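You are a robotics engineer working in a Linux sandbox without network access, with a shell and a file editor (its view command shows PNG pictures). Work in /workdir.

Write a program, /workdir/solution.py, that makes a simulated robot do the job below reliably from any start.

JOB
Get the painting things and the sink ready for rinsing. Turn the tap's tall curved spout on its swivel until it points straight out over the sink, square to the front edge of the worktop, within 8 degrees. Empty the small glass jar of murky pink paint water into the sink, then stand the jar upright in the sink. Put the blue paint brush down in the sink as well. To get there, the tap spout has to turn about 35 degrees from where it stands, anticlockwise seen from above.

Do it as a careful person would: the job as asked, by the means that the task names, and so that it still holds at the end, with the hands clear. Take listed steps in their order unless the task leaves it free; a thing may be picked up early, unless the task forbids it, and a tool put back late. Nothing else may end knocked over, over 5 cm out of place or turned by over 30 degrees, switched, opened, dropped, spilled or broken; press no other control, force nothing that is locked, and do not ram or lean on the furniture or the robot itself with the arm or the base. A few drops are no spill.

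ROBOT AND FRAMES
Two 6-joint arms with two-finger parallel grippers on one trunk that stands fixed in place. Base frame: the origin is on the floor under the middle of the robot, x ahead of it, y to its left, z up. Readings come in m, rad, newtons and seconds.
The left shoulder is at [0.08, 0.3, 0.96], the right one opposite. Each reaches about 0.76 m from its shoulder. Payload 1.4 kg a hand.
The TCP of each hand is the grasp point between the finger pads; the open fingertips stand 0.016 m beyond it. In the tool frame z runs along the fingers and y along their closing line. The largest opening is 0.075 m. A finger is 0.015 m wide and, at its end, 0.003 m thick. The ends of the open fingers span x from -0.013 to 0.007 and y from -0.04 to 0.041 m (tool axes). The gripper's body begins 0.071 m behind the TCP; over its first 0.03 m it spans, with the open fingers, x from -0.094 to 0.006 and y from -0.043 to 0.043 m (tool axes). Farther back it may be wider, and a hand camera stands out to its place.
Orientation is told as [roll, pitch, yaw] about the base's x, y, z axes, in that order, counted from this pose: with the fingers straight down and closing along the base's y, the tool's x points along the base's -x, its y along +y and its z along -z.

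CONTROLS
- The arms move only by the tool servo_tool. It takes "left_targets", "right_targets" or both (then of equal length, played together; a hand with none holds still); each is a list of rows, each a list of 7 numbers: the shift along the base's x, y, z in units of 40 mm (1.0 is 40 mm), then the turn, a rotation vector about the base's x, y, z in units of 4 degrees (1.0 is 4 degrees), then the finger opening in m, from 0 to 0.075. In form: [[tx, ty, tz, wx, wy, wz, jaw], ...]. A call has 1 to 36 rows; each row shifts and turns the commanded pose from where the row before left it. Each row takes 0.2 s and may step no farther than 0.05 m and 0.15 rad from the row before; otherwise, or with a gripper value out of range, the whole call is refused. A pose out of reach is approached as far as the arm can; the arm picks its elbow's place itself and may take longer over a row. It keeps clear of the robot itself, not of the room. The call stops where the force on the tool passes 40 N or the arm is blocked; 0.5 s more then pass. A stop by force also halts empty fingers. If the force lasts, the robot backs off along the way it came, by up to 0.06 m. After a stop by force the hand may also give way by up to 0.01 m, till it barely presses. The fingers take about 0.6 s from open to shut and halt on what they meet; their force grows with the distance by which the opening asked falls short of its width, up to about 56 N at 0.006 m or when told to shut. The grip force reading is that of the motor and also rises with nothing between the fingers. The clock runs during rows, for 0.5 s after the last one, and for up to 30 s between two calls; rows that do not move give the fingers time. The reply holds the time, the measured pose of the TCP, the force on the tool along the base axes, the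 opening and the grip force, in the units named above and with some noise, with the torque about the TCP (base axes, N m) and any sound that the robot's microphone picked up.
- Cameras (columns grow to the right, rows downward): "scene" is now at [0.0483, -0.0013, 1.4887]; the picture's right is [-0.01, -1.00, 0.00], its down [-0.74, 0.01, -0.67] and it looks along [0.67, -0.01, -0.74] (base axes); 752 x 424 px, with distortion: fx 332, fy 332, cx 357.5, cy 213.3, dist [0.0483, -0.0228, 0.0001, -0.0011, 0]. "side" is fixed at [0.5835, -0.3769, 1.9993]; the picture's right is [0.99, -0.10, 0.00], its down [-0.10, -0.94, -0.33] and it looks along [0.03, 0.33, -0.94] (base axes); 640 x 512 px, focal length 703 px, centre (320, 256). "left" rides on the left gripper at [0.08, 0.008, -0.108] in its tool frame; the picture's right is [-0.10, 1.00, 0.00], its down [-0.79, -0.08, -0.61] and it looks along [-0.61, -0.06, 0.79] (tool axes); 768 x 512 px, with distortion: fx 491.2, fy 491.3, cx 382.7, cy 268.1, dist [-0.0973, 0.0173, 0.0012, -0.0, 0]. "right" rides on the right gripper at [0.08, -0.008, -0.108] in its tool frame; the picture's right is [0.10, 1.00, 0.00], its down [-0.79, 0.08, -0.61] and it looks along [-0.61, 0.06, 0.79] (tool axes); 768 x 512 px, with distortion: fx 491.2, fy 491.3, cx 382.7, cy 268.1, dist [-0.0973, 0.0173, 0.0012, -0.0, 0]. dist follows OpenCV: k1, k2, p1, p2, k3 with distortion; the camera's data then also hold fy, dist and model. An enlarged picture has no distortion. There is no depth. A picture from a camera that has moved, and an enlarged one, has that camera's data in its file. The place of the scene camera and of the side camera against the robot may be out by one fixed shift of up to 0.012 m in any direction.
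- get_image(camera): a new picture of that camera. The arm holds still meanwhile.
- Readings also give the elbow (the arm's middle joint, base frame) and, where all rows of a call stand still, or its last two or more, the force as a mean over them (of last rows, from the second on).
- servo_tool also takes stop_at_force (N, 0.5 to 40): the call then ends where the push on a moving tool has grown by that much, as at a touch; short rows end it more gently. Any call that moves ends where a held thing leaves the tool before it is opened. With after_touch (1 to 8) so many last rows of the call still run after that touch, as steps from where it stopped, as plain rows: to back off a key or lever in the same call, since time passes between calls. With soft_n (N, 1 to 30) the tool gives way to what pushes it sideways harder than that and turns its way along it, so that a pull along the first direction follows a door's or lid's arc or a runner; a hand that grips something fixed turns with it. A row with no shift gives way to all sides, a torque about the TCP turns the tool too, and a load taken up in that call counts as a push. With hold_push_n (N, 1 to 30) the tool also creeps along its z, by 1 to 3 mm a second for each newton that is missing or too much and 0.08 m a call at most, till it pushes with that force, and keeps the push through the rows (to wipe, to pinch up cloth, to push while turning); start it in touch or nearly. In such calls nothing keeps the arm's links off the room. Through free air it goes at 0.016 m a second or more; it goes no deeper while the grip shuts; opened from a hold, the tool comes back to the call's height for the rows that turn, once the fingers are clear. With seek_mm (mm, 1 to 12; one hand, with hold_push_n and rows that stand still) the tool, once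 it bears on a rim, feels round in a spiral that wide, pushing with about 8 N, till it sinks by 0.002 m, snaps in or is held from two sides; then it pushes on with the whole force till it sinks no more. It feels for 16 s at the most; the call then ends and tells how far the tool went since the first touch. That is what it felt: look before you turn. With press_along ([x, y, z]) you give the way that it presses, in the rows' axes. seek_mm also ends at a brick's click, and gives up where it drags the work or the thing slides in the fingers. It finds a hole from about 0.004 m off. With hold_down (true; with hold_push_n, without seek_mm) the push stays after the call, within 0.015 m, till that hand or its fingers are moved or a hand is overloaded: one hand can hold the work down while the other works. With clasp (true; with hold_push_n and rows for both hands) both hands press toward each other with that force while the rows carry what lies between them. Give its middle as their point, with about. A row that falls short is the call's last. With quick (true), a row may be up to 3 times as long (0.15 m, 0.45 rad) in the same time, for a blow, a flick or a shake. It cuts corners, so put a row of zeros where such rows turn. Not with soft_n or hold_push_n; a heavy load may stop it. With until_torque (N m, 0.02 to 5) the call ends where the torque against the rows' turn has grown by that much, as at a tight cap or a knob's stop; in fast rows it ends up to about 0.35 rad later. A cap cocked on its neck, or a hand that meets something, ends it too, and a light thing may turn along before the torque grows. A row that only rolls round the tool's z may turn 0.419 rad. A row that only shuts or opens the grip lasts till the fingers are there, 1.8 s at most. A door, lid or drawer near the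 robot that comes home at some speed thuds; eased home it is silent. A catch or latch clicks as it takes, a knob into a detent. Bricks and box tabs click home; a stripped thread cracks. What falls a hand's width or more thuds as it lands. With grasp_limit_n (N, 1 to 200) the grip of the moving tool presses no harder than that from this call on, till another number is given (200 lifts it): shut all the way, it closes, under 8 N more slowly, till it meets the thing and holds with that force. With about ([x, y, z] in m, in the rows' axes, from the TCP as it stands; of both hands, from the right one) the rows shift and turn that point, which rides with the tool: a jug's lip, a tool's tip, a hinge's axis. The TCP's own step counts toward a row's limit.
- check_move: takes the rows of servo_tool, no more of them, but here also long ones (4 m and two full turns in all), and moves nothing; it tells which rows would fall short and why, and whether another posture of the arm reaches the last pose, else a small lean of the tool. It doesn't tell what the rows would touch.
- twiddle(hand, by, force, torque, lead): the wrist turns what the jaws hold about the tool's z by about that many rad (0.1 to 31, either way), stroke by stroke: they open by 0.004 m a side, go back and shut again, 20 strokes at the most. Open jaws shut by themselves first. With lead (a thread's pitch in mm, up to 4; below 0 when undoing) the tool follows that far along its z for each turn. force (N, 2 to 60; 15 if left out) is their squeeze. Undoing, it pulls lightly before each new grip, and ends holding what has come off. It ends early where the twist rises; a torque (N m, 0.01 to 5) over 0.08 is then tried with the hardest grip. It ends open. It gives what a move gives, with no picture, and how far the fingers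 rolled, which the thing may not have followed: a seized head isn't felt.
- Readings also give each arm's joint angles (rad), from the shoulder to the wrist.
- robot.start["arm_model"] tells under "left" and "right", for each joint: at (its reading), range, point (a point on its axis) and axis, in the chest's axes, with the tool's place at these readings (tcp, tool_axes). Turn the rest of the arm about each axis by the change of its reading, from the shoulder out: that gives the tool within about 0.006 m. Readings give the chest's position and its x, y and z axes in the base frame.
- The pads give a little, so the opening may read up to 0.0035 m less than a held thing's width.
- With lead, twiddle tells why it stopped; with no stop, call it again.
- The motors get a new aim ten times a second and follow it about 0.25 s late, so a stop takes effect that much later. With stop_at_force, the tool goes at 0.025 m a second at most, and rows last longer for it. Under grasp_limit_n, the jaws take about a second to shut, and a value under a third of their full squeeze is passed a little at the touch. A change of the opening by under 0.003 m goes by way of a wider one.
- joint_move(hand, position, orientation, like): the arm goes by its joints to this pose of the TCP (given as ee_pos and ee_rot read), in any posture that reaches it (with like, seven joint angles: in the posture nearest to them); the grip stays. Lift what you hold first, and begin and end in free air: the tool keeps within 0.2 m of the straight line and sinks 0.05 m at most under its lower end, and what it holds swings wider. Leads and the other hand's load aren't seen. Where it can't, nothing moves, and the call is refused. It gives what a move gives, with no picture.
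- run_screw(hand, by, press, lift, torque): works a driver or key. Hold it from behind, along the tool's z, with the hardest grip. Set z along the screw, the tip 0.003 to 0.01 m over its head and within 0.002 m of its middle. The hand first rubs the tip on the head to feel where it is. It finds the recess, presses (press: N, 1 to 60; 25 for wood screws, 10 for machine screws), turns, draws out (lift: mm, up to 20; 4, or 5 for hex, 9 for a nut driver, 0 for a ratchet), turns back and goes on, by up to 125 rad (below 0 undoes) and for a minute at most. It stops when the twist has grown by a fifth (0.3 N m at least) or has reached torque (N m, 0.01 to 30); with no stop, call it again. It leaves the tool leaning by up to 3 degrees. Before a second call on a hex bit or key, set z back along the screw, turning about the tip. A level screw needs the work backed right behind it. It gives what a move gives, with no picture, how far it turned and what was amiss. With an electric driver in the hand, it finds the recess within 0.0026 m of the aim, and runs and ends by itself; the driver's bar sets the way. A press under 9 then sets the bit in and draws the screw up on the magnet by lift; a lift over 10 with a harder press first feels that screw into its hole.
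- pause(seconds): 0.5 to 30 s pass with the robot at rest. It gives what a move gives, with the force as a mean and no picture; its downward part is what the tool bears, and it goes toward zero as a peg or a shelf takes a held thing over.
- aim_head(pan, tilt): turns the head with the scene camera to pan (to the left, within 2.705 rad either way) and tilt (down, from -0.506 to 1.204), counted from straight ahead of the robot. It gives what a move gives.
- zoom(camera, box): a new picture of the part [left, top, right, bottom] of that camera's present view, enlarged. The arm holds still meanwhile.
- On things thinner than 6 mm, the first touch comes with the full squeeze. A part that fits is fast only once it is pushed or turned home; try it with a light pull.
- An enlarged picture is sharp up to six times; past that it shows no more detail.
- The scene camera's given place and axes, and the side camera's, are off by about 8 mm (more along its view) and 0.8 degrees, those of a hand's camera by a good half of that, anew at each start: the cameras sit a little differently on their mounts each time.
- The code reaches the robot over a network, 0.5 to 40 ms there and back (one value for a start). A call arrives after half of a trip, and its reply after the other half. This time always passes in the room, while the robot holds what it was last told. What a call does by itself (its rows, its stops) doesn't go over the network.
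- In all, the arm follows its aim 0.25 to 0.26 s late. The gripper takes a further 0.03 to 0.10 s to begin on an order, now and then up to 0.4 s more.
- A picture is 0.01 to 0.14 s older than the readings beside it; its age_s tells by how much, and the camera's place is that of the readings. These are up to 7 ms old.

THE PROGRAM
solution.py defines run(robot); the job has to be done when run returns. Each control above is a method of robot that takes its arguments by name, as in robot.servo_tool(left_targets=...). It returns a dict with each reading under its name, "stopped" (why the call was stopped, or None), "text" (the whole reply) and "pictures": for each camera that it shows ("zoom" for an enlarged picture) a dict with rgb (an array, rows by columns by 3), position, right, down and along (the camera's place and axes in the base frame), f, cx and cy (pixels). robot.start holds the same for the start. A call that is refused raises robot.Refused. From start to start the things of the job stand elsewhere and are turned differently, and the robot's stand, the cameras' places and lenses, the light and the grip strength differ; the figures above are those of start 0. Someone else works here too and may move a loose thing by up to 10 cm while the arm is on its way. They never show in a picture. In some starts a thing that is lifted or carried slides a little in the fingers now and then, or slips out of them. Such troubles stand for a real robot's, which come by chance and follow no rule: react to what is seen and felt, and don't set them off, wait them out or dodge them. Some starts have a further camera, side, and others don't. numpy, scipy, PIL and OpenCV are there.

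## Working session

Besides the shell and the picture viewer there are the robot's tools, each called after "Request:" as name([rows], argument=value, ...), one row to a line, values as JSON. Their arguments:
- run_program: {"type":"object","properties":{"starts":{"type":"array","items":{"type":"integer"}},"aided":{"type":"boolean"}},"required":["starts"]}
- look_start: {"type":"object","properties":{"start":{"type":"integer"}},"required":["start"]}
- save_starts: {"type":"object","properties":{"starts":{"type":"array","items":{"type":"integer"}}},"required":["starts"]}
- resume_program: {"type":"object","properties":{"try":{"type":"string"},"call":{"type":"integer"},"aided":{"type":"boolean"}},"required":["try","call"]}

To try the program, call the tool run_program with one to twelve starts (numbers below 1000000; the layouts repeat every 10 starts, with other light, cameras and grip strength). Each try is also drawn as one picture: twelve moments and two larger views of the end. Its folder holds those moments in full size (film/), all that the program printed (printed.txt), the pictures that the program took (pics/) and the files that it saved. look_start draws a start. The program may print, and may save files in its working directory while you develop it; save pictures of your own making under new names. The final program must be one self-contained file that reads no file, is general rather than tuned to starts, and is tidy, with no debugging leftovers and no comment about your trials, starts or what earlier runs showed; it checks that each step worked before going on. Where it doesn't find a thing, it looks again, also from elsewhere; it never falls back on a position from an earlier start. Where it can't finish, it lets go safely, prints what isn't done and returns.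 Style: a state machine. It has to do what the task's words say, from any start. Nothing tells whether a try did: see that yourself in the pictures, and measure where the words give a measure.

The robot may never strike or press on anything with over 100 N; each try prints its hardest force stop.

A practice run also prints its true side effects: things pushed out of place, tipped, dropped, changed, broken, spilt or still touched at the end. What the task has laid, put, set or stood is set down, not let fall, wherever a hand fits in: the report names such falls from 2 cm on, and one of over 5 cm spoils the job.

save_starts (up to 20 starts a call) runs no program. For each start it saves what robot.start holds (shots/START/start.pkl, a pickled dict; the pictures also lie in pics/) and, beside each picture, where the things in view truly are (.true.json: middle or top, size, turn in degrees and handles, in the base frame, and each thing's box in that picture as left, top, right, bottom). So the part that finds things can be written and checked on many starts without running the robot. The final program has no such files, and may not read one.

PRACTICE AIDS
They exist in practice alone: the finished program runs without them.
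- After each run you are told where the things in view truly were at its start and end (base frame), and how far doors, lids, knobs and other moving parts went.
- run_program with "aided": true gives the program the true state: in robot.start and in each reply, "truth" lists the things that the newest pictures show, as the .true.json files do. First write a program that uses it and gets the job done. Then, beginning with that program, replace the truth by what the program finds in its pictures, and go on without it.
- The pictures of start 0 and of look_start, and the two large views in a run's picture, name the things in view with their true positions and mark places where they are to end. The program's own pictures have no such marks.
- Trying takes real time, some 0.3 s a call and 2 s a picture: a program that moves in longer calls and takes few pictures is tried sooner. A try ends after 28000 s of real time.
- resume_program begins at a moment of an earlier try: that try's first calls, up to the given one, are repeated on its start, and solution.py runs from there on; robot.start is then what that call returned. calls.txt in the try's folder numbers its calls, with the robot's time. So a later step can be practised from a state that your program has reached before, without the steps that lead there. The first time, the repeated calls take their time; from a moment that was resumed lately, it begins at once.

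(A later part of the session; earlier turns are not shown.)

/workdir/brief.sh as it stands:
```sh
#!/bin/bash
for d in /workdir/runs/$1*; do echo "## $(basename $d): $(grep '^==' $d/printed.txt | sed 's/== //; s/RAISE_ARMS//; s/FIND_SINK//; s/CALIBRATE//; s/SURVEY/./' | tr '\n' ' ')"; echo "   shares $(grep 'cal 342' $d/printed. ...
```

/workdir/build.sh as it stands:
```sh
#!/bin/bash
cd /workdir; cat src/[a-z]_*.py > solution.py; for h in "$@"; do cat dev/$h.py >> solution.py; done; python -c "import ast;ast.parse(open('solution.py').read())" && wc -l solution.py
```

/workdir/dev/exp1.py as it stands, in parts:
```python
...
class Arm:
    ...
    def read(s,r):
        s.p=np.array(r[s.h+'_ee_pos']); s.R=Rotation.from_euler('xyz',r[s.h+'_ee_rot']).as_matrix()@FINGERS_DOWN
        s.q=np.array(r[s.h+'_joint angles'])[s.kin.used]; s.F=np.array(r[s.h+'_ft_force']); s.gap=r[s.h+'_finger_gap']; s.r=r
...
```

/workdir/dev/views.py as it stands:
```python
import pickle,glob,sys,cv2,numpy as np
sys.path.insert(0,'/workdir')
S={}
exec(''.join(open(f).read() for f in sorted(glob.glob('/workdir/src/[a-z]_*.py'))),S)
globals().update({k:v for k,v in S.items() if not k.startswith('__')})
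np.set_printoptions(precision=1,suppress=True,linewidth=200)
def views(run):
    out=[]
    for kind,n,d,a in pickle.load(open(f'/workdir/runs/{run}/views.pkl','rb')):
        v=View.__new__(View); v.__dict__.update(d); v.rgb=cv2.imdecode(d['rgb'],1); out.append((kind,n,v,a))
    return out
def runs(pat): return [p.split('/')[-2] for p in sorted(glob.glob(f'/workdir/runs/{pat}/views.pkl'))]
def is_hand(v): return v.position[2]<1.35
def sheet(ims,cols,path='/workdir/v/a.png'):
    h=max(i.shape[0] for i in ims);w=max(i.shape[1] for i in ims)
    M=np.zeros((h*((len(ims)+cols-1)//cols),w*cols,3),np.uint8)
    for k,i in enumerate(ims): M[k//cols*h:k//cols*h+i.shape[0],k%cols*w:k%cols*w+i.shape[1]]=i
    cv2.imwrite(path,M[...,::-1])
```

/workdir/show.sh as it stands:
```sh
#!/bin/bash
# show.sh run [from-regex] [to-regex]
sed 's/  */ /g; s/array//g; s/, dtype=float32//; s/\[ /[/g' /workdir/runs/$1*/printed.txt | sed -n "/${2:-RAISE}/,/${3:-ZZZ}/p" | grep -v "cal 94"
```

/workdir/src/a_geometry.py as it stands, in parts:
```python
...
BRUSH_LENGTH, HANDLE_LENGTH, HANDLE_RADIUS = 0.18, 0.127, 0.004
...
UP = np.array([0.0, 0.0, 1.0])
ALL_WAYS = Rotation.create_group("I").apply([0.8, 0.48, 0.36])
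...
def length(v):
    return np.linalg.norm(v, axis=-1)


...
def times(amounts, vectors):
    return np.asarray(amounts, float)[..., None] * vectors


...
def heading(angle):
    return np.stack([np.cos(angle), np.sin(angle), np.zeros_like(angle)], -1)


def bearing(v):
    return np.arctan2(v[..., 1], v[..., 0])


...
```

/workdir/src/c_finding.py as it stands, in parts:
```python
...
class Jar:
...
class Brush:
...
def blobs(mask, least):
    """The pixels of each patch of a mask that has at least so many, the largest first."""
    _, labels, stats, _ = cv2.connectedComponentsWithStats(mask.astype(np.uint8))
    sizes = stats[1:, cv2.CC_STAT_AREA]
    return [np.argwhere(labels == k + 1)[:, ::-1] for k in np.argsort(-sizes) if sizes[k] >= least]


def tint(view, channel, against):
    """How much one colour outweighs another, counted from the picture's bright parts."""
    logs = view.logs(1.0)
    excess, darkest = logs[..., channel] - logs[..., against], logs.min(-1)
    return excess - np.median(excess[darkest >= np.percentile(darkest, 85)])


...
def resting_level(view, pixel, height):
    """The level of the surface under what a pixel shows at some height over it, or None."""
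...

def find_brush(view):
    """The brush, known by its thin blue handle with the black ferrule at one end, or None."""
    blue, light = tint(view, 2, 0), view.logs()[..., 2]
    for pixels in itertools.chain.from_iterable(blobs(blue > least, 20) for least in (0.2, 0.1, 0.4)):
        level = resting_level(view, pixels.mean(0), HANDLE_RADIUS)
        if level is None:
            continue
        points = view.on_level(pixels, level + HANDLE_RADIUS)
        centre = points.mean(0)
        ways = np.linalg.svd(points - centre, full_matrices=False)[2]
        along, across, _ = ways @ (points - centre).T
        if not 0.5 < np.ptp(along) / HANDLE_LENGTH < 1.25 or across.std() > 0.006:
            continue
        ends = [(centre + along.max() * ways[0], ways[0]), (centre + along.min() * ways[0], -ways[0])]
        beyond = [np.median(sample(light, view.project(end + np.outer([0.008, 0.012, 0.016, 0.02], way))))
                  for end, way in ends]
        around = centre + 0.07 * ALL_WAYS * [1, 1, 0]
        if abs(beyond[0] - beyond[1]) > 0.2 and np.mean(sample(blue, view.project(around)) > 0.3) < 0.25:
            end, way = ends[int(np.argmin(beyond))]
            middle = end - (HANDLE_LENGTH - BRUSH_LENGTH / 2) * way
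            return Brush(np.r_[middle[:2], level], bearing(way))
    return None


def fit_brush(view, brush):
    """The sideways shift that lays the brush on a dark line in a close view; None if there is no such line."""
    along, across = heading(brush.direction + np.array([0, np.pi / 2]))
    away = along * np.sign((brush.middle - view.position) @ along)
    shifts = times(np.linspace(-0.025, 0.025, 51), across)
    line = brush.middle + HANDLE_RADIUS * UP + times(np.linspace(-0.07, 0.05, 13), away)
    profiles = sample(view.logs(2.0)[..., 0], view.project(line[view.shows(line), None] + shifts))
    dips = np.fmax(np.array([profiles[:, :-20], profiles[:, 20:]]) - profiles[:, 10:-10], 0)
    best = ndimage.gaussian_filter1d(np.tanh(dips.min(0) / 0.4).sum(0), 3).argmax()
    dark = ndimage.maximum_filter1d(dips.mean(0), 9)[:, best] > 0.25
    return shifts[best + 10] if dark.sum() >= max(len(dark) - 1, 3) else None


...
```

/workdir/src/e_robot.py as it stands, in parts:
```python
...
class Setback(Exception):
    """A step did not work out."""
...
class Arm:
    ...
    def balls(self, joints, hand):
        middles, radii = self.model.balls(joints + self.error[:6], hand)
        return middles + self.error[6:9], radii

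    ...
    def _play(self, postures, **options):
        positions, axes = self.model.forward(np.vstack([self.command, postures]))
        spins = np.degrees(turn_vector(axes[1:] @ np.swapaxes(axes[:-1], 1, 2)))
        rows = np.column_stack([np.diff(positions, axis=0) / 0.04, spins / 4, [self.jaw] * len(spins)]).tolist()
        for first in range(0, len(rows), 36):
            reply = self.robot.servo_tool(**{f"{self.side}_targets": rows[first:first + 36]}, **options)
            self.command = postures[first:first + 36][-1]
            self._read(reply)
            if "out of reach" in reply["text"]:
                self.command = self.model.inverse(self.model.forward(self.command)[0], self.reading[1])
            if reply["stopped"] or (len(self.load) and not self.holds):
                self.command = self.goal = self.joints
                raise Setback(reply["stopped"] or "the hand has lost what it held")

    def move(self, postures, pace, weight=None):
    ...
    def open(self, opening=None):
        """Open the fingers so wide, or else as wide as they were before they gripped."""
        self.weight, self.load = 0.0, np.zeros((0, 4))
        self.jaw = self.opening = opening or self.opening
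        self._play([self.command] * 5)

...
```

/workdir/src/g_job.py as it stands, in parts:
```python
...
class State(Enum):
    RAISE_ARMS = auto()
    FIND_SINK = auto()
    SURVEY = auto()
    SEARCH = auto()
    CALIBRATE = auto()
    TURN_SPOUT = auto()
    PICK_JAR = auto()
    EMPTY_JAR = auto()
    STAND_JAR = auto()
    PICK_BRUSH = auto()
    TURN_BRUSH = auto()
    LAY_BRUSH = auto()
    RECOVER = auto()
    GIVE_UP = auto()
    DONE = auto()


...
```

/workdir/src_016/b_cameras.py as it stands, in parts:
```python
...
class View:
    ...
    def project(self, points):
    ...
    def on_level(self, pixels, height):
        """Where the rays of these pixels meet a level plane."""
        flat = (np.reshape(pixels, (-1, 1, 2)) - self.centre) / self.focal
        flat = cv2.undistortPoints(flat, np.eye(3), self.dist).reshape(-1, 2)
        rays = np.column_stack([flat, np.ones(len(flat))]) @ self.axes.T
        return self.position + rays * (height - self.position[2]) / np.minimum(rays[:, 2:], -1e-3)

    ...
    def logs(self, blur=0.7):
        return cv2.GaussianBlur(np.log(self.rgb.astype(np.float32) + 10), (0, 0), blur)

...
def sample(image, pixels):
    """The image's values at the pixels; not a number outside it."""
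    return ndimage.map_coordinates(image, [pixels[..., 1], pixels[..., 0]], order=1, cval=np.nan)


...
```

```bash
cd /workdir; bash show.sh 024_start82 PICK_JAR STAND_JAR | cut -c1-150 | sed 's/qlag \[[^]]*\] [-+0]* //'
```

```text
== PICK_JAR
 choose take the jar right 1.13 -8.28 lean 27 bank 15
 #58 t168 r at [-501. -344.6 1098.1] miss [2.2 -1.9 0.2] F [-1 0 0] gap 36.1 0.0 
 #59 t173 r at [-263.6 -168.7 1057.5] miss [-2. -3. 3.3] F [0 0 1] gap 36.1 0.1 
 #60 rim (([-267.4, -177.5, 1002.1]), ([1. , 3. , -2.9]), ([97.8]))
 #61 t177 r at [-263.7 -158.5 1030.9] miss [1. -1. -1.] F [3 0 2] gap 36.1 0.1 
 #62 t181 r at [-263. -145.2 986.8] miss [1.7 -0.6 2.9] F [2 -1 1] gap 36.1 0.1 
 #63 t182 r at [-261.3 -144.8 986.1] miss [3.5 -0.2 2.1] F [3 -1 3] gap 36.1 0.0 
 #64 t184 r at [-261.6 -144.7 986.4] miss [3.2 -0.1 2.5] F [4 -1 4] gap 36.1 0.0 
 #65 t185 r at [-261.6 -144.6 985.9] miss [3.1 0. 1.9] F [2 0 1] gap 36.1 0.0 
 #66 t187 r at [-261.8 -145.2 985.9] miss [3. -0.6 1.9] F [3 0 2] gap 36.1 0.0 
 #67 t189 r at [-264.8 -144.4 984.4] miss [-0. 0.2 0.4] F [1 0 2] gap 11.4 58.6 
 #68 water True
 #69 t191 r at [-265.1 -144.4 1011.2] miss [-0.4 0.2 -2.7] F [-2 0 -7] gap 6.4 57.3 
PICK_JAR: the jar slides in the fingers
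== RECOVER
 #70 t194 r at [-251.7 -144.1 1009.8] miss [13.1 0.5 25.8] F [1 0 5] gap 6.4 57.7 
 #71 t195 r at [-252.2 -143.9 1009. ] miss [12.6 0.7 25. ] F [-2 1 8] gap 6.4 58.4 
 #72 t198 r at [-251.8 -144.1 1010.3] miss [0.4 -0.2 1.3] F [-3 0 0] gap 6.4 58.1 
 #73 t199 r at [-251.9 -143.8 1010.3] miss [0.3 0.1 1.3] F [-2 0 0] gap 36.5 0.0 
 #74 t201 r at [-251.8 -143.8 1010.3] miss [0.4 0.1 1.3] F [-2 0 -1] gap 36.5 0.1 
 #75 t204 r at [-259.3 -170.3 1105.4] miss [0.5 0.2 -1. ] F [-3 2 -2] gap 36.5 0.1 
== SURVEY
 #76 t209 r at [-501.8 -345.2 1101.1] miss [1.4 -2.5 3.2] F [0 -1 2] gap 36.5 0.1 
 #77 t211 r at [-503.2 -344.6 1101. ] miss [-0.1 -1.9 3.1] F [0 0 0] gap 74.9 0.0 
 #79 spout -3.5
 #80 rim (([-241.7, -164.2, 1005. ]), ([-5.6, 2.5, 0. ]), ([67.8]))
 #80 brush (([-264.6, -25.2, 910. ]), -79)
== PICK_JAR
 choose take the jar right 1.19 -8.24 lean 27 bank 15
 #81 t218 r at [-503.2 -344.4 1100.2] miss [0. -1.7 2.3] F [0 0 0] gap 35.8 0.1 
 #82 t224 r at [-234.5 -152.5 1054.2] miss [-0.9 -2.5 -0. ] F [-4 0 -2] gap 35.8 0.1 
 #83 rim (([-246.3, -160.5, 1008.6]), ([-4.6, 3.7, 3.6]), ([89.8]))
 #84 t228 r at [-240. -142.4 1035.1] miss [1.8 -1.6 -3.3] F [3 0 3] gap 35.8 0.0 
 #85 t232 r at [-239.2 -128.7 994. ] miss [1.5 -0.7 3.6] F [0 -2 2] gap 35.8 0.0 
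 #86 t233 r at [-239.8 -128. 990.1] miss [1. -0. -0.4] F [3 -1 2] gap 35.8 0.1 
 #87 t235 r at [-240. -127.4 988.8] miss [0.8 0.6 -1.7] F [2 0 2] gap 10.2 58.1 
 #88 water True
 #89 t238 r at [-232.4 -126.8 1030.2] miss [8.3 1.2 9.8] F [0 0 -1] gap 0.0 44.4 
PICK_JAR: the hand has lost what it held
== RECOVER
 #90 t239 r at [-232.3 -127. 1030.5] miss [0.1 -0.2 0.3] F [0 0 -2] gap 35.9 0.2 
 #91 t242 r at [-235.9 -151.7 1134.4] miss [2.9 2.2 7.8] F [-3 0 -3] gap 35.9 0.0 
== SURVEY
 #92 t248 r at [-496.7 -341.3 1109.6] miss [6.5 1.4 11.6] F [1 1 2] gap 35.9 0.1 
 #93 t250 r at [-497.1 -341.7 1109.5] miss [6.1 1. 11.5] F [2 1 1] gap 75.2 0.1 
 #95 spout -3.5
 #96 rim (([-241. , -152.3, 1005. ]), ([-4.6, 1.7, 0. ]), ([61.]))
 #96 brush (([-264.6, -25.2, 910. ]), -79)
== PICK_JAR
 choose take the jar right 1.36 -8.35 lean 27 bank -15
 #97 t257 r at [-498.1 -342.2 1109. ] miss [5.1 0.6 11. ] F [2 0 2] gap 36.1 0.0 
 #98 t263 r at [-231.2 -165.1 1064.1] miss [-0.6 -0.3 9.8] F [-2 -1 -1] gap 36.1 0.1 
 #99 rim (([-245.1, -151.1, 1008.7]), ([-4.1, 1.1, 3.7]), ([80.8]))
 #100 t267 r at [-233.2 -167.1 1044.1] miss [4.1 2.6 5.6] F [3 1 3] gap 36.1 0.0 
 #101 t271 r at [-230.4 -179.4 1000.9] miss [3.6 2.7 10.4] F [1 0 1] gap 36.1 0.1 
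 #102 t272 r at [-232.5 -180.7 992.2] miss [1.4 1.4 1.7] F [2 0 2] gap 36.1 0.1 
 #103 t274 r at [-233.3 -182.1 990.6] miss [0.6 0. 0.1] F [-2 0 0] gap 36.1 0.0 
 #104 t276 r at [-232.3 -183.2 991.1] miss [1.7 -1.1 0.6] F [2 1 1] gap 9.4 58.3 
 #105 water True
 #106 t278 r at [-230.9 -182.1 1024.1] miss [3. 0. 3.6] F [1 0 -4] gap 9.4 57.8 
 #107 t285 r at [-146.3 -141.3 1106.4] miss [5.4 1.4 12.4] F [-5 2 -8] gap 9.1 58.4 
== EMPTY_JAR
 #108 t290 r at [60. -111.9 1125.5] miss [0.4 -0.1 8.5] F [-8 0 -6] gap 8.4 58.1 
 #109 t297 r at [77.6 -82.3 1146.4] miss [45.4 -7.5 28.1] F [-18 0 -1] gap 7.8 58.3 
 #110 t300 r at [37.9 -73.8 1132.2] miss [5.7 0.9 13.9] F [-4 1 -1] gap 7.8 58.4 
 #112 t310 r at [-144.1 -139.3 1093.2] miss [7.6 3.3 -0.8] F [2 0 -2] gap 6.7 57.7 
 #113 water False
== STAND_JAR
```

```bash
cd /workdir; cat > dev/t56.py <<'E'
from views import *
V=[x for x in views('024_start86') if x[0]=='find_brush' and x[1]>=121]
ims=[]
for kind,n,v,a in V[:2]:
    b=find_brush(v); print(n,v.rgb.shape,b and b.middle)
    im=v.rgb.copy()
    if b:
        for p in v.project(b.balls()[[0,-1],:3]): cv2.circle(im,tuple(np.int32(p)),6,(0,255,0),1)
    ims.append(im)
    if len(ims)==1:
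        bl=tint(v,2,0); m=np.uint8(np.dstack([(bl>0.1)*120+(bl>0.2)*80+(bl>0.4)*55]*3)); ims.append(m)
sheet(ims[:2],2)
E
cd dev; OMP_NUM_THREADS=1 python t56.py
```

```text
121 (424, 752, 3) [-0.3 -0.4  0.9]
132 (424, 752, 3) [0.  0.1 0.7]
```

View /workdir/v/a.png

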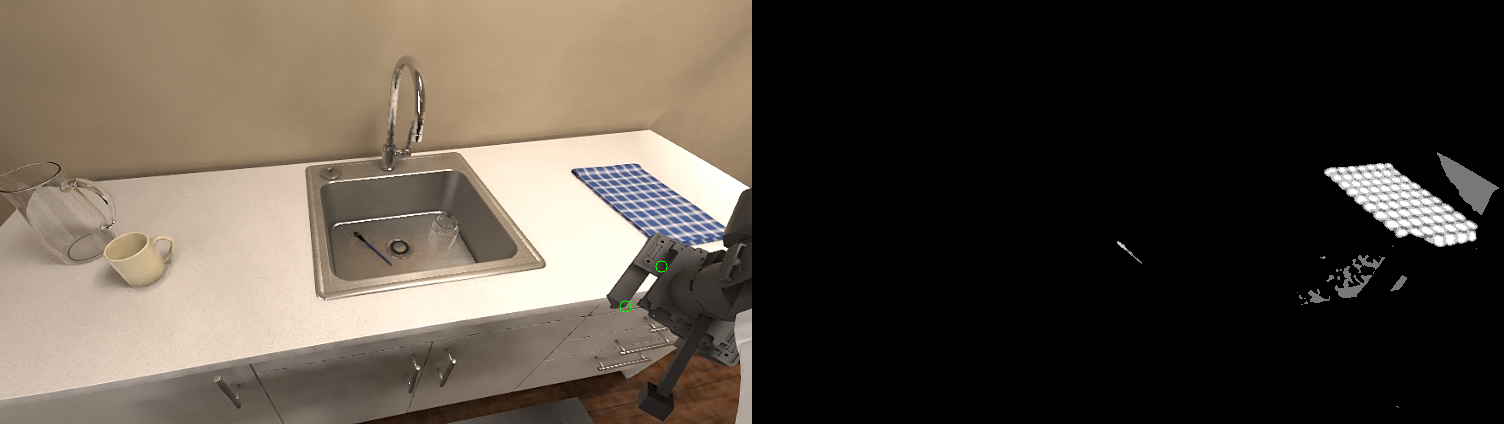

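```bash
cd /workdir; cat > dev/t57.py <<'E'
from views import *
import pickle
out=[];old={}
for r in runs('01[5-9]*')+runs('02*'):
    for k,(kind,n,v,a) in enumerate(views(r)):
        if kind!='find_brush': continue
        b=find_brush(v); old[r,k]=b and (b.middle,b.direction)
        if not b: continue
        al,ac=heading(b.direction+np.array([0,np.pi/2]))
        line=b.middle+HANDLE_RADIUS*UP+times(np.linspace(-0.03,0.03,9),al)
        red=v.logs()[...,0]
        m=[np.median(sample(red,v.project(line+s*ac))) for s in (-0.012,0,0.012)]
        out.append((round(min(m[0],m[2])-m[1],2),round((m[0]+m[2])/2-m[1],2),r,n,(b.middle*1e3).round(),'hand' if is_hand(v) else 'head'))
pickle.dump(old,open('/tmp/oldbrush.pkl','wb'))
out.sort(key=lambda o:o[1]); print(len(out),len(old))
for o in out[:14]: print(*o)
E
cd dev; OMP_NUM_THREADS=1 python t57.py
```

```text
492 513
-1.31 -1.23 024_start86 121 [-304. -442.  910.] head
0.2 0.21 024_start85 153 [-10.  59. 740.] head
0.37 0.37 021_start43 151 [-32.  26. 740.] head
0.41 0.43 024_start87 112 [ 38.  83. 740.] head
0.39 0.44 015_start45 167 [-32.  80. 740.] head
0.43 0.45 015_start50 129 [ 29.  95. 740.] head
0.45 0.46 020_start3 169 [-26.  -0. 740.] head
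0.46 0.47 022_start67 111 [ 36. 102. 740.] head
0.43 0.49 017_start65 147 [-33.  88. 740.] head
0.48 0.49 017_start67 109 [ 12. 111. 740.] head
0.5 0.5 016_start4 109 [ 34. 114. 740.] head
0.5 0.51 017_start64 113 [ 31. 113. 740.] head
0.5 0.52 015_start42 133 [-37.  58. 740.] head
0.5 0.52 015_start44 128 [ 36. 117. 740.] head
```

```bash
cd /workdir; python - <<'E'
p='src/c_finding.py'; s=open(p).read()
old=s[s.index("def find_brush(view):"):s.index("def fit_brush(view, brush):")]
new='''def find_brush(view):
    """The brush, known by its thin dark blue handle with the black ferrule at one end, or None."""
    blue, logs = tint(view, 2, 0), view.logs()

    def brightness(points, channel):
        return np.median(sample(logs[..., channel], view.project(points)))

    for pixels in itertools.chain.from_iterable(blobs(blue > least, 20) for least in (0.2, 0.1, 0.4)):
        level = resting_level(view, pixels.mean(0), HANDLE_RADIUS)
        if level is None:
            continue
        points = view.on_level(pixels, level + HANDLE_RADIUS)
        centre = points.mean(0)
        ways = np.linalg.svd(points - centre, full_matrices=False)[2]
        along, across, _ = ways @ (points - centre).T
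        ends = [(centre + along.max() * ways[0], ways[0]), (centre + along.min() * ways[0], -ways[0])]
        beyond = [brightness(end + np.outer([0.008, 0.012, 0.016, 0.02], way), 2) for end, way in ends]
        thin = 0.5 < np.ptp(along) / HANDLE_LENGTH < 1.25 and across.std() < 0.006
        dark = brightness(points, 0) < brightness(points + times([[-0.012], [0.012]], ways[1]), 0)
        alone = np.mean(sample(blue, view.project(centre + 0.07 * ALL_WAYS * [1, 1, 0])) > 0.3) < 0.25
        if thin and dark and alone and np.ptp(beyond) > 0.2:
            end, way = ends[int(np.argmin(beyond))]
            middle = end - (HANDLE_LENGTH - BRUSH_LENGTH / 2) * way
            return Brush(np.r_[middle[:2], level], bearing(way))
    return None


'''
s=s.replace(old,new); open(p,'w').write(s)
p='src/e_robot.py'; s=open(p).read()
old='''            if reply["stopped"] or (len(self.load) and not self.holds):
                self.command = self.goal = self.joints
                raise Setback(reply["stopped"] or "the hand has lost what it held")
'''
new='''            if reply["stopped"] or (len(self.load) and not self.holds):
                self.command = self.goal = self.joints if reply["stopped"] else self.command
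                raise Setback(reply["stopped"] or "the hand has lost what it held")
'''
assert old in s or new in s
s=s.replace(old,new); open(p,'w').write(s)
E
cat > dev/t58.py <<'E'
from views import *
import pickle
old=pickle.load(open('/tmp/oldbrush.pkl','rb')); same=0
for r in sorted({r for r,k in old}):
    for k,(kind,n,v,a) in enumerate(views(r)):
        if kind!='find_brush': continue
        b=find_brush(v); o=old[r,k]
        if (b is None)!=(o is None) or (b and length(b.middle-o[0])>1e-6): print(r,n,o and o[0]*1e3,b and b.middle*1e3)
        else: same+=1
print(same)
E
cd dev; OMP_NUM_THREADS=1 python t58.py; cd ..; grep -n "self.room.jar = self.jar$" src/g_job.py; grep -n 'if reply\["stopped"\] else' src/e_robot.py
```

```text
024_start86 121 [-304.1 -441.9  910. ] [ 39.1  86.8 740. ]
512
282:            self.room.jar = self.jar
157:                self.command = self.goal = self.joints if reply["stopped"] else self.command
```

```bash
cd /workdir; cp -r src src_024; bash build.sh hooks
```

```text
1509 solution.py
```

Request:
run_program(starts=[92,93,94,95,96,97,98,99,100,101,102,103])

```text
start 92: the program ran to its end; ended at 322 s after 119 calls; force stops 0; side effects: none; picture: runs/025_start92/film.png
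truly, at the start (base frame, m): tap spout middle [0.848, -0.055, 1.182], turned to -35.0 degrees (shut 0.0, open 60.0); rinse jar middle [0.409, -0.279, 0.958], turned -83.0 degrees; sink bowl middle [0.679, -0.1, 0.752], turned -90.0 degrees; sink bowl inside top [0.677, -0.1, 0.74], turned -90.0 degrees; blue wash brush middle [0.413, -0.124, 0.914], turned -79.0 degrees; mug middle [0.6, 0.261, 0.957], turned -60.0 degrees; water jug middle [0.7, 0.411, 1.015], turned -90.0 degrees
truly, at the end (base frame, m): tap spout middle [0.834, -0.095, 1.182], turned to -3.5 degrees (shut 0.0, open 60.0); rinse jar middle [0.634, -0.234, 0.788], turned -128.0 degrees; sink bowl middle [0.679, -0.1, 0.752], turned -90.0 degrees; sink bowl inside top [0.677, -0.1, 0.74], turned -90.0 degrees; blue wash brush middle [0.642, -0.042, 0.744], turned -90.0 degrees
truly, parts that move: tap spout turns from 0 (shut) to 60 (open) degrees: -35 at the start, -35 to -3.5 on the way, -3.5 at the end; tap lever turns from 0 (shut) to 40 (open) degrees: 0 at the start, 0 to 0 on the way, 0 at the end; left sink cupboard door turns from 0 (shut) to 94 (open) degrees: 0 at the start, 0 to 0 on the way, 0 at the end

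start 93: the program ran to its end; ended at 289 s after 104 calls; force stops 0; side effects: none; picture: runs/025_start93/film.png
truly, at the start (base frame, m): tap spout middle [0.848, -0.255, 1.182], turned to -35.0 degrees (shut 0.0, open 60.0); rinse jar middle [0.41, -0.103, 0.958], turned 41.0 degrees; sink bowl middle [0.679, -0.3, 0.752], turned -90.0 degrees; sink bowl inside top [0.677, -0.3, 0.74], turned -90.0 degrees; blue wash brush middle [0.551, 0.075, 0.914], turned 57.0 degrees; mug middle [0.6, 0.404, 0.957], turned -60.0 degrees; cupboard door middle [0.411, 0.428, 0.515], turned to 0.0 degrees (shut 0.0, open 94.0)
truly, at the end (base frame, m): tap spout middle [0.834, -0.298, 1.182], turned to -1.6 degrees (shut 0.0, open 60.0); rinse jar middle [0.614, -0.431, 0.788], turned -16.0 degrees; sink bowl middle [0.679, -0.3, 0.752], turned -90.0 degrees; sink bowl inside top [0.677, -0.3, 0.74], turned -90.0 degrees; blue wash brush middle [0.718, -0.184, 0.744], turned 31.0 degrees
truly, parts that move: tap spout turns from 0 (shut) to 60 (open) degrees: -35 at the start, -35 to -1.6 on the way, -1.6 at the end; cupboard door turns from 0 (shut) to 94 (open) degrees: 0 at the start, 0 to 0 on the way, 0 at the end; tap lever turns from 0 (shut) to 40 (open) degrees: 0 at the start, 0 to 0 on the way, 0 at the end; left sink cupboard door turns from 0 (shut) to 94 (open) degrees: 0 at the start, 0 to 0 on the way, 0 at the end

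start 94: the program ran to its end; ended at 315 s after 112 calls; force stops 0; side effects: none; picture: runs/025_start94/film.png
truly, at the start (base frame, m): tap spout middle [0.848, 0.045, 1.182], turned to -35.0 degrees (shut 0.0, open 60.0); rinse jar middle [0.401, 0.133, 0.958], turned 176.0 degrees; sink bowl middle [0.679, 0.0, 0.752], turned -90.0 degrees; sink bowl inside top [0.677, 0.0, 0.74], turned -90.0 degrees; blue wash brush middle [0.526, 0.372, 0.914], turned 18.0 degrees
truly, at the end (base frame, m): tap spout middle [0.834, 0.002, 1.182], turned to -1.5 degrees (shut 0.0, open 60.0); rinse jar middle [0.593, 0.042, 0.788], turned 149.0 degrees; sink bowl middle [0.679, 0.0, 0.752], turned -90.0 degrees; sink bowl inside top [0.677, 0.0, 0.74], turned -90.0 degrees; blue wash brush middle [0.713, 0.112, 0.744], turned -30.0 degrees
truly, parts that move: tap spout turns from 0 (shut) to 60 (open) degrees: -35 at the start, -35 to -1.5 on the way, -1.5 at the end; tap lever turns from 0 (shut) to 40 (open) degrees: 0 at the start, 0 to 0 on the way, 0 at the end; left sink cupboard door turns from 0 (shut) to 94 (open) degrees: 0 at the start, 0 to 0 on the way, 0 at the end

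start 95: the program ran to its end; ended at 359 s after 135 calls; force stops 0; side effects: none; picture: runs/025_start95/film.png
truly, at the start (base frame, m): tap spout middle [0.848, -0.055, 1.182], turned to -35.0 degrees (shut 0.0, open 60.0); rinse jar middle [0.406, -0.089, 0.958], turned 104.0 degrees; sink bowl middle [0.679, -0.1, 0.752], turned -90.0 degrees; sink bowl inside top [0.677, -0.1, 0.74], turned -90.0 degrees; blue wash brush middle [0.436, 0.225, 0.914], turned 179.0 degrees; mug middle [0.6, 0.519, 0.957], turned -60.0 degrees
truly, at the end (base frame, m): tap spout middle [0.834, -0.093, 1.182], turned to -4.9 degrees (shut 0.0, open 60.0); rinse jar middle [0.589, -0.243, 0.788], turned 18.0 degrees; sink bowl middle [0.679, -0.1, 0.752], turned -90.0 degrees; sink bowl inside top [0.677, -0.1, 0.74], turned -90.0 degrees; blue wash brush middle [0.647, -0.01, 0.744], turned 90.0 degrees; mug middle [0.6, 0.519, 0.957], turned -60.0 degrees
truly, parts that move: tap spout turns from 0 (shut) to 60 (open) degrees: -35 at the start, -35 to -4.9 on the way, -4.9 at the end; tap lever turns from 0 (shut) to 40 (open) degrees: 0 at the start, 0 to 0 on the way, 0 at the end; right sink cupboard door turns from 0 (shut) to 94 (open) degrees: 0 at the start, 0 to 0 on the way, 0 at the end; left sink cupboard door turns from 0 (shut) to 94 (open) degrees: 0 at the start, 0 to 0 on the way, 0 at the end

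start 96: the program ran to its end; ended at 307 s after 112 calls; force stops 0; side effects: none; picture: runs/025_start96/film.png
truly, at the start (base frame, m): tap spout middle [0.798, -0.205, 1.182], turned to -35.0 degrees (shut 0.0, open 60.0); rinse jar middle [0.35, -0.218, 0.958], turned 95.0 degrees; sink bowl middle [0.629, -0.25, 0.752], turned -90.0 degrees; sink bowl inside top [0.627, -0.25, 0.74], turned -90.0 degrees; blue wash brush middle [0.371, 0.052, 0.914], turned 108.0 degrees; mug middle [0.55, 0.369, 0.957], turned -60.0 degrees; tap lever middle [0.862, -0.31, 0.982], turned to 0.0 degrees (shut 0.0, open 40.0); water jug middle [0.65, 0.519, 1.015], turned -90.0 degrees; plug middle [0.856, -0.06, 0.926], turned -90.0 degrees
truly, at the end (base frame, m): tap spout middle [0.784, -0.252, 1.182], turned to 1.2 degrees (shut 0.0, open 60.0); rinse jar middle [0.674, -0.388, 0.788], turned 54.0 degrees; sink bowl middle [0.629, -0.25, 0.752], turned -90.0 degrees; sink bowl inside top [0.627, -0.25, 0.74], turned -90.0 degrees; blue wash brush middle [0.667, -0.162, 0.744], turned 30.0 degrees; mug middle [0.55, 0.369, 0.957], turned -60.0 degrees
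truly, parts that move: tap spout turns from 0 (shut) to 60 (open) degrees: -35 at the start, -35 to 1.2 on the way, 1.2 at the end; tap lever turns from 0 (shut) to 40 (open) degrees: 0 at the start, 0 to 0 on the way, 0 at the end

start 97: the program ran to its end; ended at 369 s after 141 calls; force stops 0; side effects: none; picture: runs/025_start97/film.png
truly, at the start (base frame, m): tap spout middle [0.848, 0.045, 1.182], turned to -35.0 degrees (shut 0.0, open 60.0); rinse jar middle [0.404, -0.12, 0.958], turned 33.0 degrees; sink bowl middle [0.679, 0.0, 0.752], turned -90.0 degrees; sink bowl inside top [0.677, 0.0, 0.74], turned -90.0 degrees; blue wash brush middle [0.401, 0.04, 0.914], turned -74.0 degrees; mug middle [0.6, 0.41, 0.957], turned -60.0 degrees
truly, at the end (base frame, m): tap spout middle [0.834, 0.003, 1.182], turned to -2.0 degrees (shut 0.0, open 60.0); rinse jar middle [0.589, -0.028, 0.788], turned 83.0 degrees; sink bowl middle [0.679, 0.0, 0.752], turned -90.0 degrees; sink bowl inside top [0.677, 0.0, 0.74], turned -90.0 degrees; blue wash brush middle [0.667, -0.078, 0.744], turned -89.0 degrees; mug middle [0.6, 0.41, 0.957], turned -60.0 degrees
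truly, parts that move: tap spout turns from 0 (shut) to 60 (open) degrees: -35 at the start, -35 to -2 on the way, -2 at the end; tap lever turns from 0 (shut) to 40 (open) degrees: 0 at the start, 0 to 0 on the way, 0 at the end; bucket handle turns from 93 (shut) to -93 (open) degrees: 93 at the start, 93 to 93 on the way, 93 at the end; right sink cupboard door turns from 0 (shut) to 94 (open) degrees: 0 at the start, 0 to 0 on the way, 0 at the end

start 98: the program ran to its end; ended at 346 s after 125 calls; force stops 0; side effects: none; picture: runs/025_start98/film.png
truly, at the start (base frame, m): tap spout middle [0.848, -0.055, 1.182], turned to -35.0 degrees (shut 0.0, open 60.0); rinse jar middle [0.409, -0.195, 0.958], turned 16.0 degrees; sink bowl middle [0.679, -0.1, 0.752], turned -90.0 degrees; sink bowl inside top [0.677, -0.1, 0.74], turned -90.0 degrees; blue wash brush middle [0.43, 0.015, 0.914], turned -90.0 degrees; mug middle [0.6, 0.395, 0.957], turned -60.0 degrees
truly, at the end (base frame, m): tap spout middle [0.834, -0.098, 1.182], turned to -1.2 degrees (shut 0.0, open 60.0); rinse jar middle [0.59, -0.13, 0.788], turned 61.0 degrees; sink bowl middle [0.679, -0.1, 0.752], turned -90.0 degrees; sink bowl inside top [0.677, -0.1, 0.74], turned -90.0 degrees; blue wash brush middle [0.744, -0.212, 0.744], turned -149.0 degrees; mug middle [0.6, 0.395, 0.957], turned -60.0 degrees
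truly, parts that move: tap spout turns from 0 (shut) to 60 (open) degrees: -35 at the start, -35.4 to -1.2 on the way, -1.2 at the end; tap lever turns from 0 (shut) to 40 (open) degrees: 0 at the start, 0 to 0 on the way, 0 at the end; right sink cupboard door turns from 0 (shut) to 94 (open) degrees: 0 at the start, 0 to 0 on the way, 0 at the end

start 99: the program ran to its end; ended at 298 s after 111 calls; force stops 0; side effects: none; picture: runs/025_start99/film.png
truly, at the start (base frame, m): tap spout middle [0.798, -0.205, 1.182], turned to -35.0 degrees (shut 0.0, open 60.0); rinse jar middle [0.355, -0.263, 0.958], turned -91.0 degrees; sink bowl middle [0.629, -0.25, 0.752], turned -90.0 degrees; sink bowl inside top [0.627, -0.25, 0.74], turned -90.0 degrees; blue wash brush middle [0.38, -0.117, 0.914], turned -90.0 degrees; mug middle [0.55, 0.262, 0.957], turned -60.0 degrees; tap lever middle [0.862, -0.31, 0.982], turned to 0.0 degrees (shut 0.0, open 40.0); water jug middle [0.65, 0.413, 1.015], turned -90.0 degrees; plug middle [0.856, -0.06, 0.926], turned -90.0 degrees
truly, at the end (base frame, m): tap spout middle [0.784, -0.251, 1.182], turned to 0.5 degrees (shut 0.0, open 60.0); rinse jar middle [0.639, -0.369, 0.788], turned -113.0 degrees; sink bowl middle [0.629, -0.25, 0.752], turned -90.0 degrees; sink bowl inside top [0.627, -0.25, 0.74], turned -90.0 degrees; blue wash brush middle [0.641, -0.168, 0.744], turned -120.0 degrees; mug middle [0.55, 0.262, 0.957], turned -60.0 degrees
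truly, parts that move: tap spout turns from 0 (shut) to 60 (open) degrees: -35 at the start, -35 to 0.5 on the way, 0.5 at the end; tap lever turns from 0 (shut) to 40 (open) degrees: 0 at the start, 0 to 0 on the way, 0 at the end; left sink cupboard door turns from 0 (shut) to 94 (open) degrees: 0 at the start, 0 to 0 on the way, 0 at the end

start 100: the program ran to its end; ended at 297 s after 108 calls; force stops 0; side effects: none; picture: runs/025_start100/film.png
truly, at the start (base frame, m): tap spout middle [0.848, -0.155, 1.182], turned to -35.0 degrees (shut 0.0, open 60.0); rinse jar middle [0.409, -0.11, 0.958], turned 170.0 degrees; sink bowl middle [0.679, -0.2, 0.752], turned -90.0 degrees; sink bowl inside top [0.677, -0.2, 0.74], turned -90.0 degrees; blue wash brush middle [0.404, 0.121, 0.914], turned -69.0 degrees; mug middle [0.6, 0.391, 0.957], turned -60.0 degrees; cupboard door middle [0.411, 0.528, 0.515], turned to 0.0 degrees (shut 0.0, open 94.0)
truly, at the end (base frame, m): tap spout middle [0.834, -0.199, 1.182], turned to -0.7 degrees (shut 0.0, open 60.0); rinse jar middle [0.679, -0.339, 0.788], turned 116.0 degrees; sink bowl middle [0.679, -0.2, 0.752], turned -90.0 degrees; sink bowl inside top [0.677, -0.2, 0.74], turned -90.0 degrees; blue wash brush middle [0.69, -0.116, 0.744], turned -121.0 degrees
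truly, parts that move: tap spout turns from 0 (shut) to 60 (open) degrees: -35 at the start, -35 to -0.7 on the way, -0.7 at the end; cupboard door turns from 0 (shut) to 94 (open) degrees: 0 at the start, 0 to 0 on the way, 0 at the end; tap lever turns from 0 (shut) to 40 (open) degrees: 0 at the start, 0 to 0 on the way, 0 at the end; left sink cupboard door turns from 0 (shut) to 94 (open) degrees: 0 at the start, 0 to 0 on the way, 0 at the end

start 101: the program ran to its end; ended at 292 s after 108 calls; force stops 0; side effects: none; picture: runs/025_start101/film.png
truly, at the start (base frame, m): tap spout middle [0.798, -0.255, 1.182], turned to -35.0 degrees (shut 0.0, open 60.0); rinse jar middle [0.352, -0.273, 0.958], turned -169.0 degrees; sink bowl middle [0.629, -0.3, 0.752], turned -90.0 degrees; sink bowl inside top [0.627, -0.3, 0.74], turned -90.0 degrees; blue wash brush middle [0.451, -0.015, 0.914], turned -3.0 degrees; mug middle [0.55, 0.288, 0.957], turned -60.0 degrees; tap lever middle [0.862, -0.36, 0.982], turned to 0.0 degrees (shut 0.0, open 40.0); plug middle [0.856, -0.11, 0.926], turned -90.0 degrees
truly, at the end (base frame, m): tap spout middle [0.784, -0.297, 1.182], turned to -2.1 degrees (shut 0.0, open 60.0); rinse jar middle [0.654, -0.408, 0.788], turned 151.0 degrees; sink bowl middle [0.629, -0.3, 0.752], turned -90.0 degrees; sink bowl inside top [0.627, -0.3, 0.74], turned -90.0 degrees; blue wash brush middle [0.641, -0.213, 0.744], turned 59.0 degrees; mug middle [0.55, 0.288, 0.957], turned -60.0 degrees
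truly, parts that move: tap spout turns from 0 (shut) to 60 (open) degrees: -35 at the start, -35.1 to -2.1 on the way, -2.1 at the end; tap lever turns from 0 (shut) to 40 (open) degrees: 0 at the start, 0 to 0 on the way, 0 at the end; left sink cupboard door turns from 0 (shut) to 94 (open) degrees: 0 at the start, 0 to 0 on the way, 0 at the end

start 102: the program ran to its end; ended at 311 s after 114 calls; force stops 0; side effects: none; picture: runs/025_start102/film.png
truly, at the start (base frame, m): tap spout middle [0.848, -0.055, 1.182], turned to -35.0 degrees (shut 0.0, open 60.0); rinse jar middle [0.41, -0.279, 0.958], turned -82.0 degrees; sink bowl middle [0.679, -0.1, 0.752], turned -90.0 degrees; sink bowl inside top [0.677, -0.1, 0.74], turned -90.0 degrees; blue wash brush middle [0.413, -0.124, 0.914], turned -79.0 degrees; mug middle [0.6, 0.261, 0.957], turned -60.0 degrees; water jug middle [0.7, 0.411, 1.015], turned -90.0 degrees
truly, at the end (base frame, m): tap spout middle [0.834, -0.094, 1.182], turned to -4.1 degrees (shut 0.0, open 60.0); rinse jar middle [0.611, -0.241, 0.788], turned -125.0 degrees; sink bowl middle [0.679, -0.1, 0.752], turned -90.0 degrees; sink bowl inside top [0.677, -0.1, 0.74], turned -90.0 degrees; blue wash brush middle [0.64, -0.046, 0.744], turned -90.0 degrees
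truly, parts that move: tap spout turns from 0 (shut) to 60 (open) degrees: -35 at the start, -35 to -4.1 on the way, -4.1 at the end; tap lever turns from 0 (shut) to 40 (open) degrees: 0 at the start, 0 to 0 on the way, 0 at the end; right sink cupboard door turns from 0 (shut) to 94 (open) degrees: 0 at the start, 0 to 0 on the way, 0 at the end; left sink cupboard door turns from 0 (shut) to 94 (open) degrees: 0 at the start, 0 to 0 on the way, 0 at the end

start 103: the program ran to its end; ended at 349 s after 131 calls; force stops 0; side effects: none; picture: runs/025_start103/film.png
truly, at the start (base frame, m): tap spout middle [0.848, -0.255, 1.182], turned to -35.0 degrees (shut 0.0, open 60.0); rinse jar middle [0.41, -0.103, 0.958], turned 41.0 degrees; sink bowl middle [0.679, -0.3, 0.752], turned -90.0 degrees; sink bowl inside top [0.677, -0.3, 0.74], turned -90.0 degrees; blue wash brush middle [0.551, 0.075, 0.914], turned 57.0 degrees; mug middle [0.6, 0.404, 0.957], turned -60.0 degrees; cupboard door middle [0.411, 0.428, 0.515], turned to 0.0 degrees (shut 0.0, open 94.0)
truly, at the end (base frame, m): tap spout middle [0.834, -0.299, 1.182], turned to -0.7 degrees (shut 0.0, open 60.0); rinse jar middle [0.59, -0.438, 0.788], turned -10.0 degrees; sink bowl middle [0.679, -0.3, 0.752], turned -90.0 degrees; sink bowl inside top [0.677, -0.3, 0.74], turned -90.0 degrees; blue wash brush middle [0.716, -0.187, 0.744], turned 30.0 degrees
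truly, parts that move: tap spout turns from 0 (shut) to 60 (open) degrees: -35 at the start, -35 to -0.7 on the way, -0.7 at the end; cupboard door turns from 0 (shut) to 94 (open) degrees: 0 at the start, 0 to 0 on the way, 0 at the end; tap lever turns from 0 (shut) to 40 (open) degrees: 0 at the start, 0 to 0 on the way, 0 at the end; right sink cupboard door turns from 0 (shut) to 94 (open) degrees: 0 at the start, 0 to 0 on the way, 0 at the end; left sink cupboard door turns from 0 (shut) to 94 (open) degrees: 0 at the start, 0 to 0 on the way, 0 at the end
```

```bash
cd /workdir; bash brief.sh 025 ' spout |water' | grep -v shares | sed 's/TURN_SPOUT/TS/g; s/PICK_JAR EMPTY_JAR STAND_JAR/JAR/; s/PICK_BRUSH LAY_BRUSH/BRUSH/g; s/ #[0-9]* spout//g; s/ #[0-9]* water//g; s/ choose[^;]*;//g'
```

```text
## 025_start100:   .  .  . TS . JAR . BRUSH . 
 -35.0; -35.0; -35.0; -0.5; True; False; -0.5; -0.5;
## 025_start101:   .  .  . TS . JAR . BRUSH . 
 -35.0; -35.0; -35.0; -2.0; True; False; -2.0; -2.0;
## 025_start102:   .  .  . TS . JAR . BRUSH . 
 -35.0; -35.0; -35.0; -3.5; True; False; -3.5; -3.5;
## 025_start103:   .  .  . TS . PICK_JAR RECOVER . JAR . BRUSH . 
PICK_JAR: the jar slides in the fingers
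 -35.0; -35.0; -35.0; -1.0; True; -1.0; True; False; -1.0; -1.0;
## 025_start92:   .  .  . TS . JAR . PICK_BRUSH RECOVER . BRUSH . 
PICK_BRUSH: the brush is not where it was
 -35.0; -35.0; -35.0; -3.0; True; False; -3.0; -3.0; -3.0;
## 025_start93:   .  .  . TS . JAR . BRUSH . 
 -35.0; -35.0; -35.0; -1.5; True; False; -1.5; -1.5;
## 025_start94:   .  .  . TS . JAR . BRUSH . 
 -35.0; -35.0; -35.0; -2.0; True; False; -2.0; -2.0;
## 025_start95:   .  .  . TS . JAR . BRUSH . BRUSH . 
 -35.0; -35.0; -35.0; -4.5; True; False; -4.5; -4.5; -4.5;
## 025_start96:   .  .  . TS . JAR . BRUSH . 
 -35.0; -35.0; -35.0; 1.0; True; False; 1.0; 1.0;
## 025_start97:   .  .  . TS . JAR . PICK_BRUSH RECOVER . BRUSH . SEARCH 
PICK_BRUSH: the brush is not where it was
 -35.0; -35.0; -35.0; -2.5; True; False; -2.5; -2.5; -2.5;
## 025_start98:   .  .  . TS . TS . JAR . BRUSH . 
 -35.0; -35.0; -35.0; -16.5; -0.5; True; False; -0.5; -0.5;
## 025_start99:   .  .  . TS . JAR . BRUSH . 
 -34.5; -34.5; -34.5; 0.5; True; False; 0.5; 0.5;
```

```bash
cd /workdir; bash show.sh 025_start103 PICK_JAR EMPTY_JAR | cut -c1-150 | sed 's/qlag \[[^]]*\] [-+0]* //' | grep -v "gap 7[45]\|brush\|spout" | head -30; for d in runs/02[45]*; do echo -n "$(basename $d | cut -c10-): "; sed -n '/== PICK_JAR/,/== PICK_BRUSH/p' $d/printed.txt | grep -o "gap [0-9.]* [0-9.]*" | awk '$3>20{printf "%s ", $2}'; echo; done
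```

```text
== PICK_JAR
 choose take the jar right 1.4 -8.04 lean 27 bank 15
 #55 t155 r at [-505.7 -145.3 1101.1] miss [0.1 0.3 0.1] F [1 0 0] gap 36.2 0.1 
 #56 t161 r at [-263.1 210.3 1055.9] miss [-0.8 -1.8 1.6] F [-4 -2 -3] gap 36.2 0.1 
 #57 rim (([-267.7, 198.9, 1003.7]), ([0.2, 2.1, -1.3]), ([84.5]))
 #58 t166 r at [-266.7 218.9 1030.9] miss [-0. -0.2 -2.7] F [4 0 2] gap 36.2 0.1 
 #59 t169 r at [-267.8 231.1 989.8] miss [0. -0.7 4.2] F [0 -1 2] gap 36.2 0.0 
 #60 t171 r at [-267.7 232.4 988.3] miss [0.1 0.6 2.7] F [0 -2 2] gap 36.2 0.1 
 #61 t172 r at [-266.5 232.3 988. ] miss [1.3 0.5 2.4] F [0 0 2] gap 36.2 0.1 
 #62 t174 r at [-266.4 232.8 987.6] miss [1.4 0.9 2. ] F [-2 -1 1] gap 36.2 0.1 
 #63 t175 r at [-265.7 233.3 986.7] miss [2.1 1.4 1.1] F [-1 -2 2] gap 36.2 0.0 
 #64 t177 r at [-267.2 232.8 985.2] miss [0.7 0.9 -0.4] F [-1 -2 1] gap 12.0 54.0 
 #65 water True
 #66 t180 r at [-264.3 234.8 1023.3] miss [3.5 3. 7.7] F [1 0 -1] gap 3.2 54.3 
PICK_JAR: the jar slides in the fingers
== RECOVER
 #67 t182 r at [-254.1 242.6 1021.8] miss [13.8 10.7 36.2] F [0 0 5] gap 3.8 53.8 
 #68 t183 r at [-254.6 243.1 1020.3] miss [13.3 11.2 34.7] F [0 2 9] gap 3.8 54.0 
 #69 t186 r at [-255. 243.6 1021.4] miss [-0.4 0.5 1.1] F [-1 0 1] gap 3.8 54.0 
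 #70 t188 r at [-255.2 242.9 1021.9] miss [-0.6 -0.2 1.6] F [-1 0 1] gap 35.4 0.0 
 #71 t190 r at [-255.2 242.9 1021.8] miss [-0.6 -0.2 1.5] F [0 0 0] gap 35.4 0.1 
 #72 t193 r at [-246.6 213.3 1117.6] miss [-1.1 0.9 1.1] F [-4 -1 -3] gap 35.4 0.1 
== SURVEY
 #73 t199 r at [-504.7 -147.1 1103.7] miss [1.1 -1.5 2.6] F [2 0 1] gap 35.4 0.1 
 #77 rim (([-264.3, 218. , 1005. ]), ([-0.7, 1.8, 0. ]), ([100.]))
== PICK_JAR
 choose take the jar right 1.52 -7.99 lean 27 bank 15
 #78 t208 r at [-505.2 -146.7 1103.3] miss [0.6 -1.1 2.3] F [1 0 2] gap 35.7 0.0 
 #79 t214 r at [-257.4 229.4 1055.9] miss [-1.1 -2.8 1.6] F [-2 -3 -2] gap 35.7 0.1 
 #80 rim (([-265.4, 219.6, 1005.3]), ([-1. , 1.6, 0.3]), ([82.4]))
80: 11.5 11.6 11.6 11.6 11.5 11.5 11.1 11.0 11.0 11.2 11.2 11.2 11.2 
81: 11.6 11.6 11.6 11.6 11.2 11.1 10.0 9.1 9.1 9.1 9.1 
82: 11.4 6.4 6.4 6.4 6.4 10.2 0.0 9.4 9.4 9.1 8.4 7.8 7.8 6.7 6.7 6.7 6.7 6.7 6.7 6.7 6.7 6.7 
83: 12.2 11.1 11.0 11.0 10.5 10.5 10.0 10.0 10.0 10.0 10.0 
84: 11.1 11.1 11.1 11.1 11.0 11.0 10.9 9.9 9.9 9.9 9.9 9.9 
85: 12.2 10.6 10.5 10.5 10.5 10.2 10.1 10.1 10.1 10.1 10.1 10.1 
86: 11.4 9.4 9.4 9.4 9.6 9.6 9.0 9.0 9.0 9.0 9.0 
87: 11.3 11.3 11.2 11.2 10.6 10.6 10.6 10.6 10.5 10.5 10.5 
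88: 11.1 11.0 11.0 11.0 10.7 10.7 10.6 10.6 10.6 10.6 10.6 
89: 11.1 10.7 10.0 9.9 9.7 9.7 9.7 9.7 9.6 9.6 9.6 
90: 11.7 11.6 11.6 10.7 9.5 9.4 9.5 8.3 8.3 8.3 8.3 
91: 11.7 11.7 11.6 11.6 11.0 11.0 10.9 10.9 10.9 10.9 10.9 
100: 11.8 11.8 11.7 11.7 11.7 11.0 11.0 11.0 10.9 10.9 10.9 10.9 
101: 11.3 11.3 11.3 11.3 11.4 11.4 11.4 11.3 11.3 11.3 11.3 
102: 11.4 11.4 10.3 9.5 9.5 9.1 9.1 9.1 8.8 8.8 8.8 
103: 12.0 3.2 3.8 3.8 3.8 11.5 11.0 11.0 11.2 11.1 11.0 9.7 9.7 9.7 9.7 9.7 
92: 11.5 11.5 11.5 11.5 11.2 11.2 11.1 11.1 11.1 11.1 11.1 
93: 10.9 10.9 10.9 10.4 10.4 10.4 10.4 10.4 10.4 10.4 10.4 
94: 11.3 11.3 10.6 10.6 9.2 9.1 9.2 8.6 8.6 8.6 8.6 8.6 
95: 12.3 12.2 12.2 12.1 12.1 8.7 8.7 8.8 8.8 8.7 8.6 8.6 
96: 11.9 11.9 11.9 11.8 11.8 11.4 11.4 11.3 11.7 11.7 11.7 11.7 
97: 11.1 11.1 11.1 11.1 11.0 10.9 10.9 10.8 10.8 10.8 10.8 
98: 11.4 10.7 10.7 10.6 10.8 10.8 10.7 10.7 10.7 10.7 10.7 
99: 12.1 12.1 12.0 12.0 9.4 9.4 8.5 8.5 8.5 8.5 8.5 
```

```bash
cd /workdir; cat > dev/t59.py <<'E'
from views import *
full=[];empty=[]
for r in runs('01[5-9]*')+runs('02*'):
    for kind,n,v,a in views(r):
        if kind!='shows_water': continue
        jar=Jar(a[0]['rim'],a[0]['axis'])
        t=sample(tint(v,0,1),v.project(jar.rim-0.065*jar.axis+0.015*ALL_WAYS))
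        (full if jar.rim[2]<1.03 else empty).append((round(float(np.mean(t>0.12)),2),round(float(np.nanmedian(t)),2),r[:3]+'/'+r[9:]))
print(len(full),sorted(full)[:6]); print(len(empty),sorted(empty)[::-1][:8])
E
cd dev; OMP_NUM_THREADS=1 python t59.py; python -m pyflakes --version; python -m pycodestyle --version
```

```text
98 [(0.0, -0.03, '019/5'), (0.0, -0.02, '019/0'), (0.0, -0.01, '019/4'), (0.0, -0.0, '019/3'), (0.03, -0.02, '019/6'), (0.98, 0.17, '019/0')]
63 [(0.07, 0.09, '025/96'), (0.03, 0.04, '015/50'), (0.02, 0.05, '015/46'), (0.02, 0.03, '024/82'), (0.0, 0.07, '015/51'), (0.0, 0.05, '022/46'), (0.0, 0.05, '017/70'), (0.0, 0.05, '015/47')]
python3.13: No module named pyflakes
python3.13: No module named pycodestyle
```

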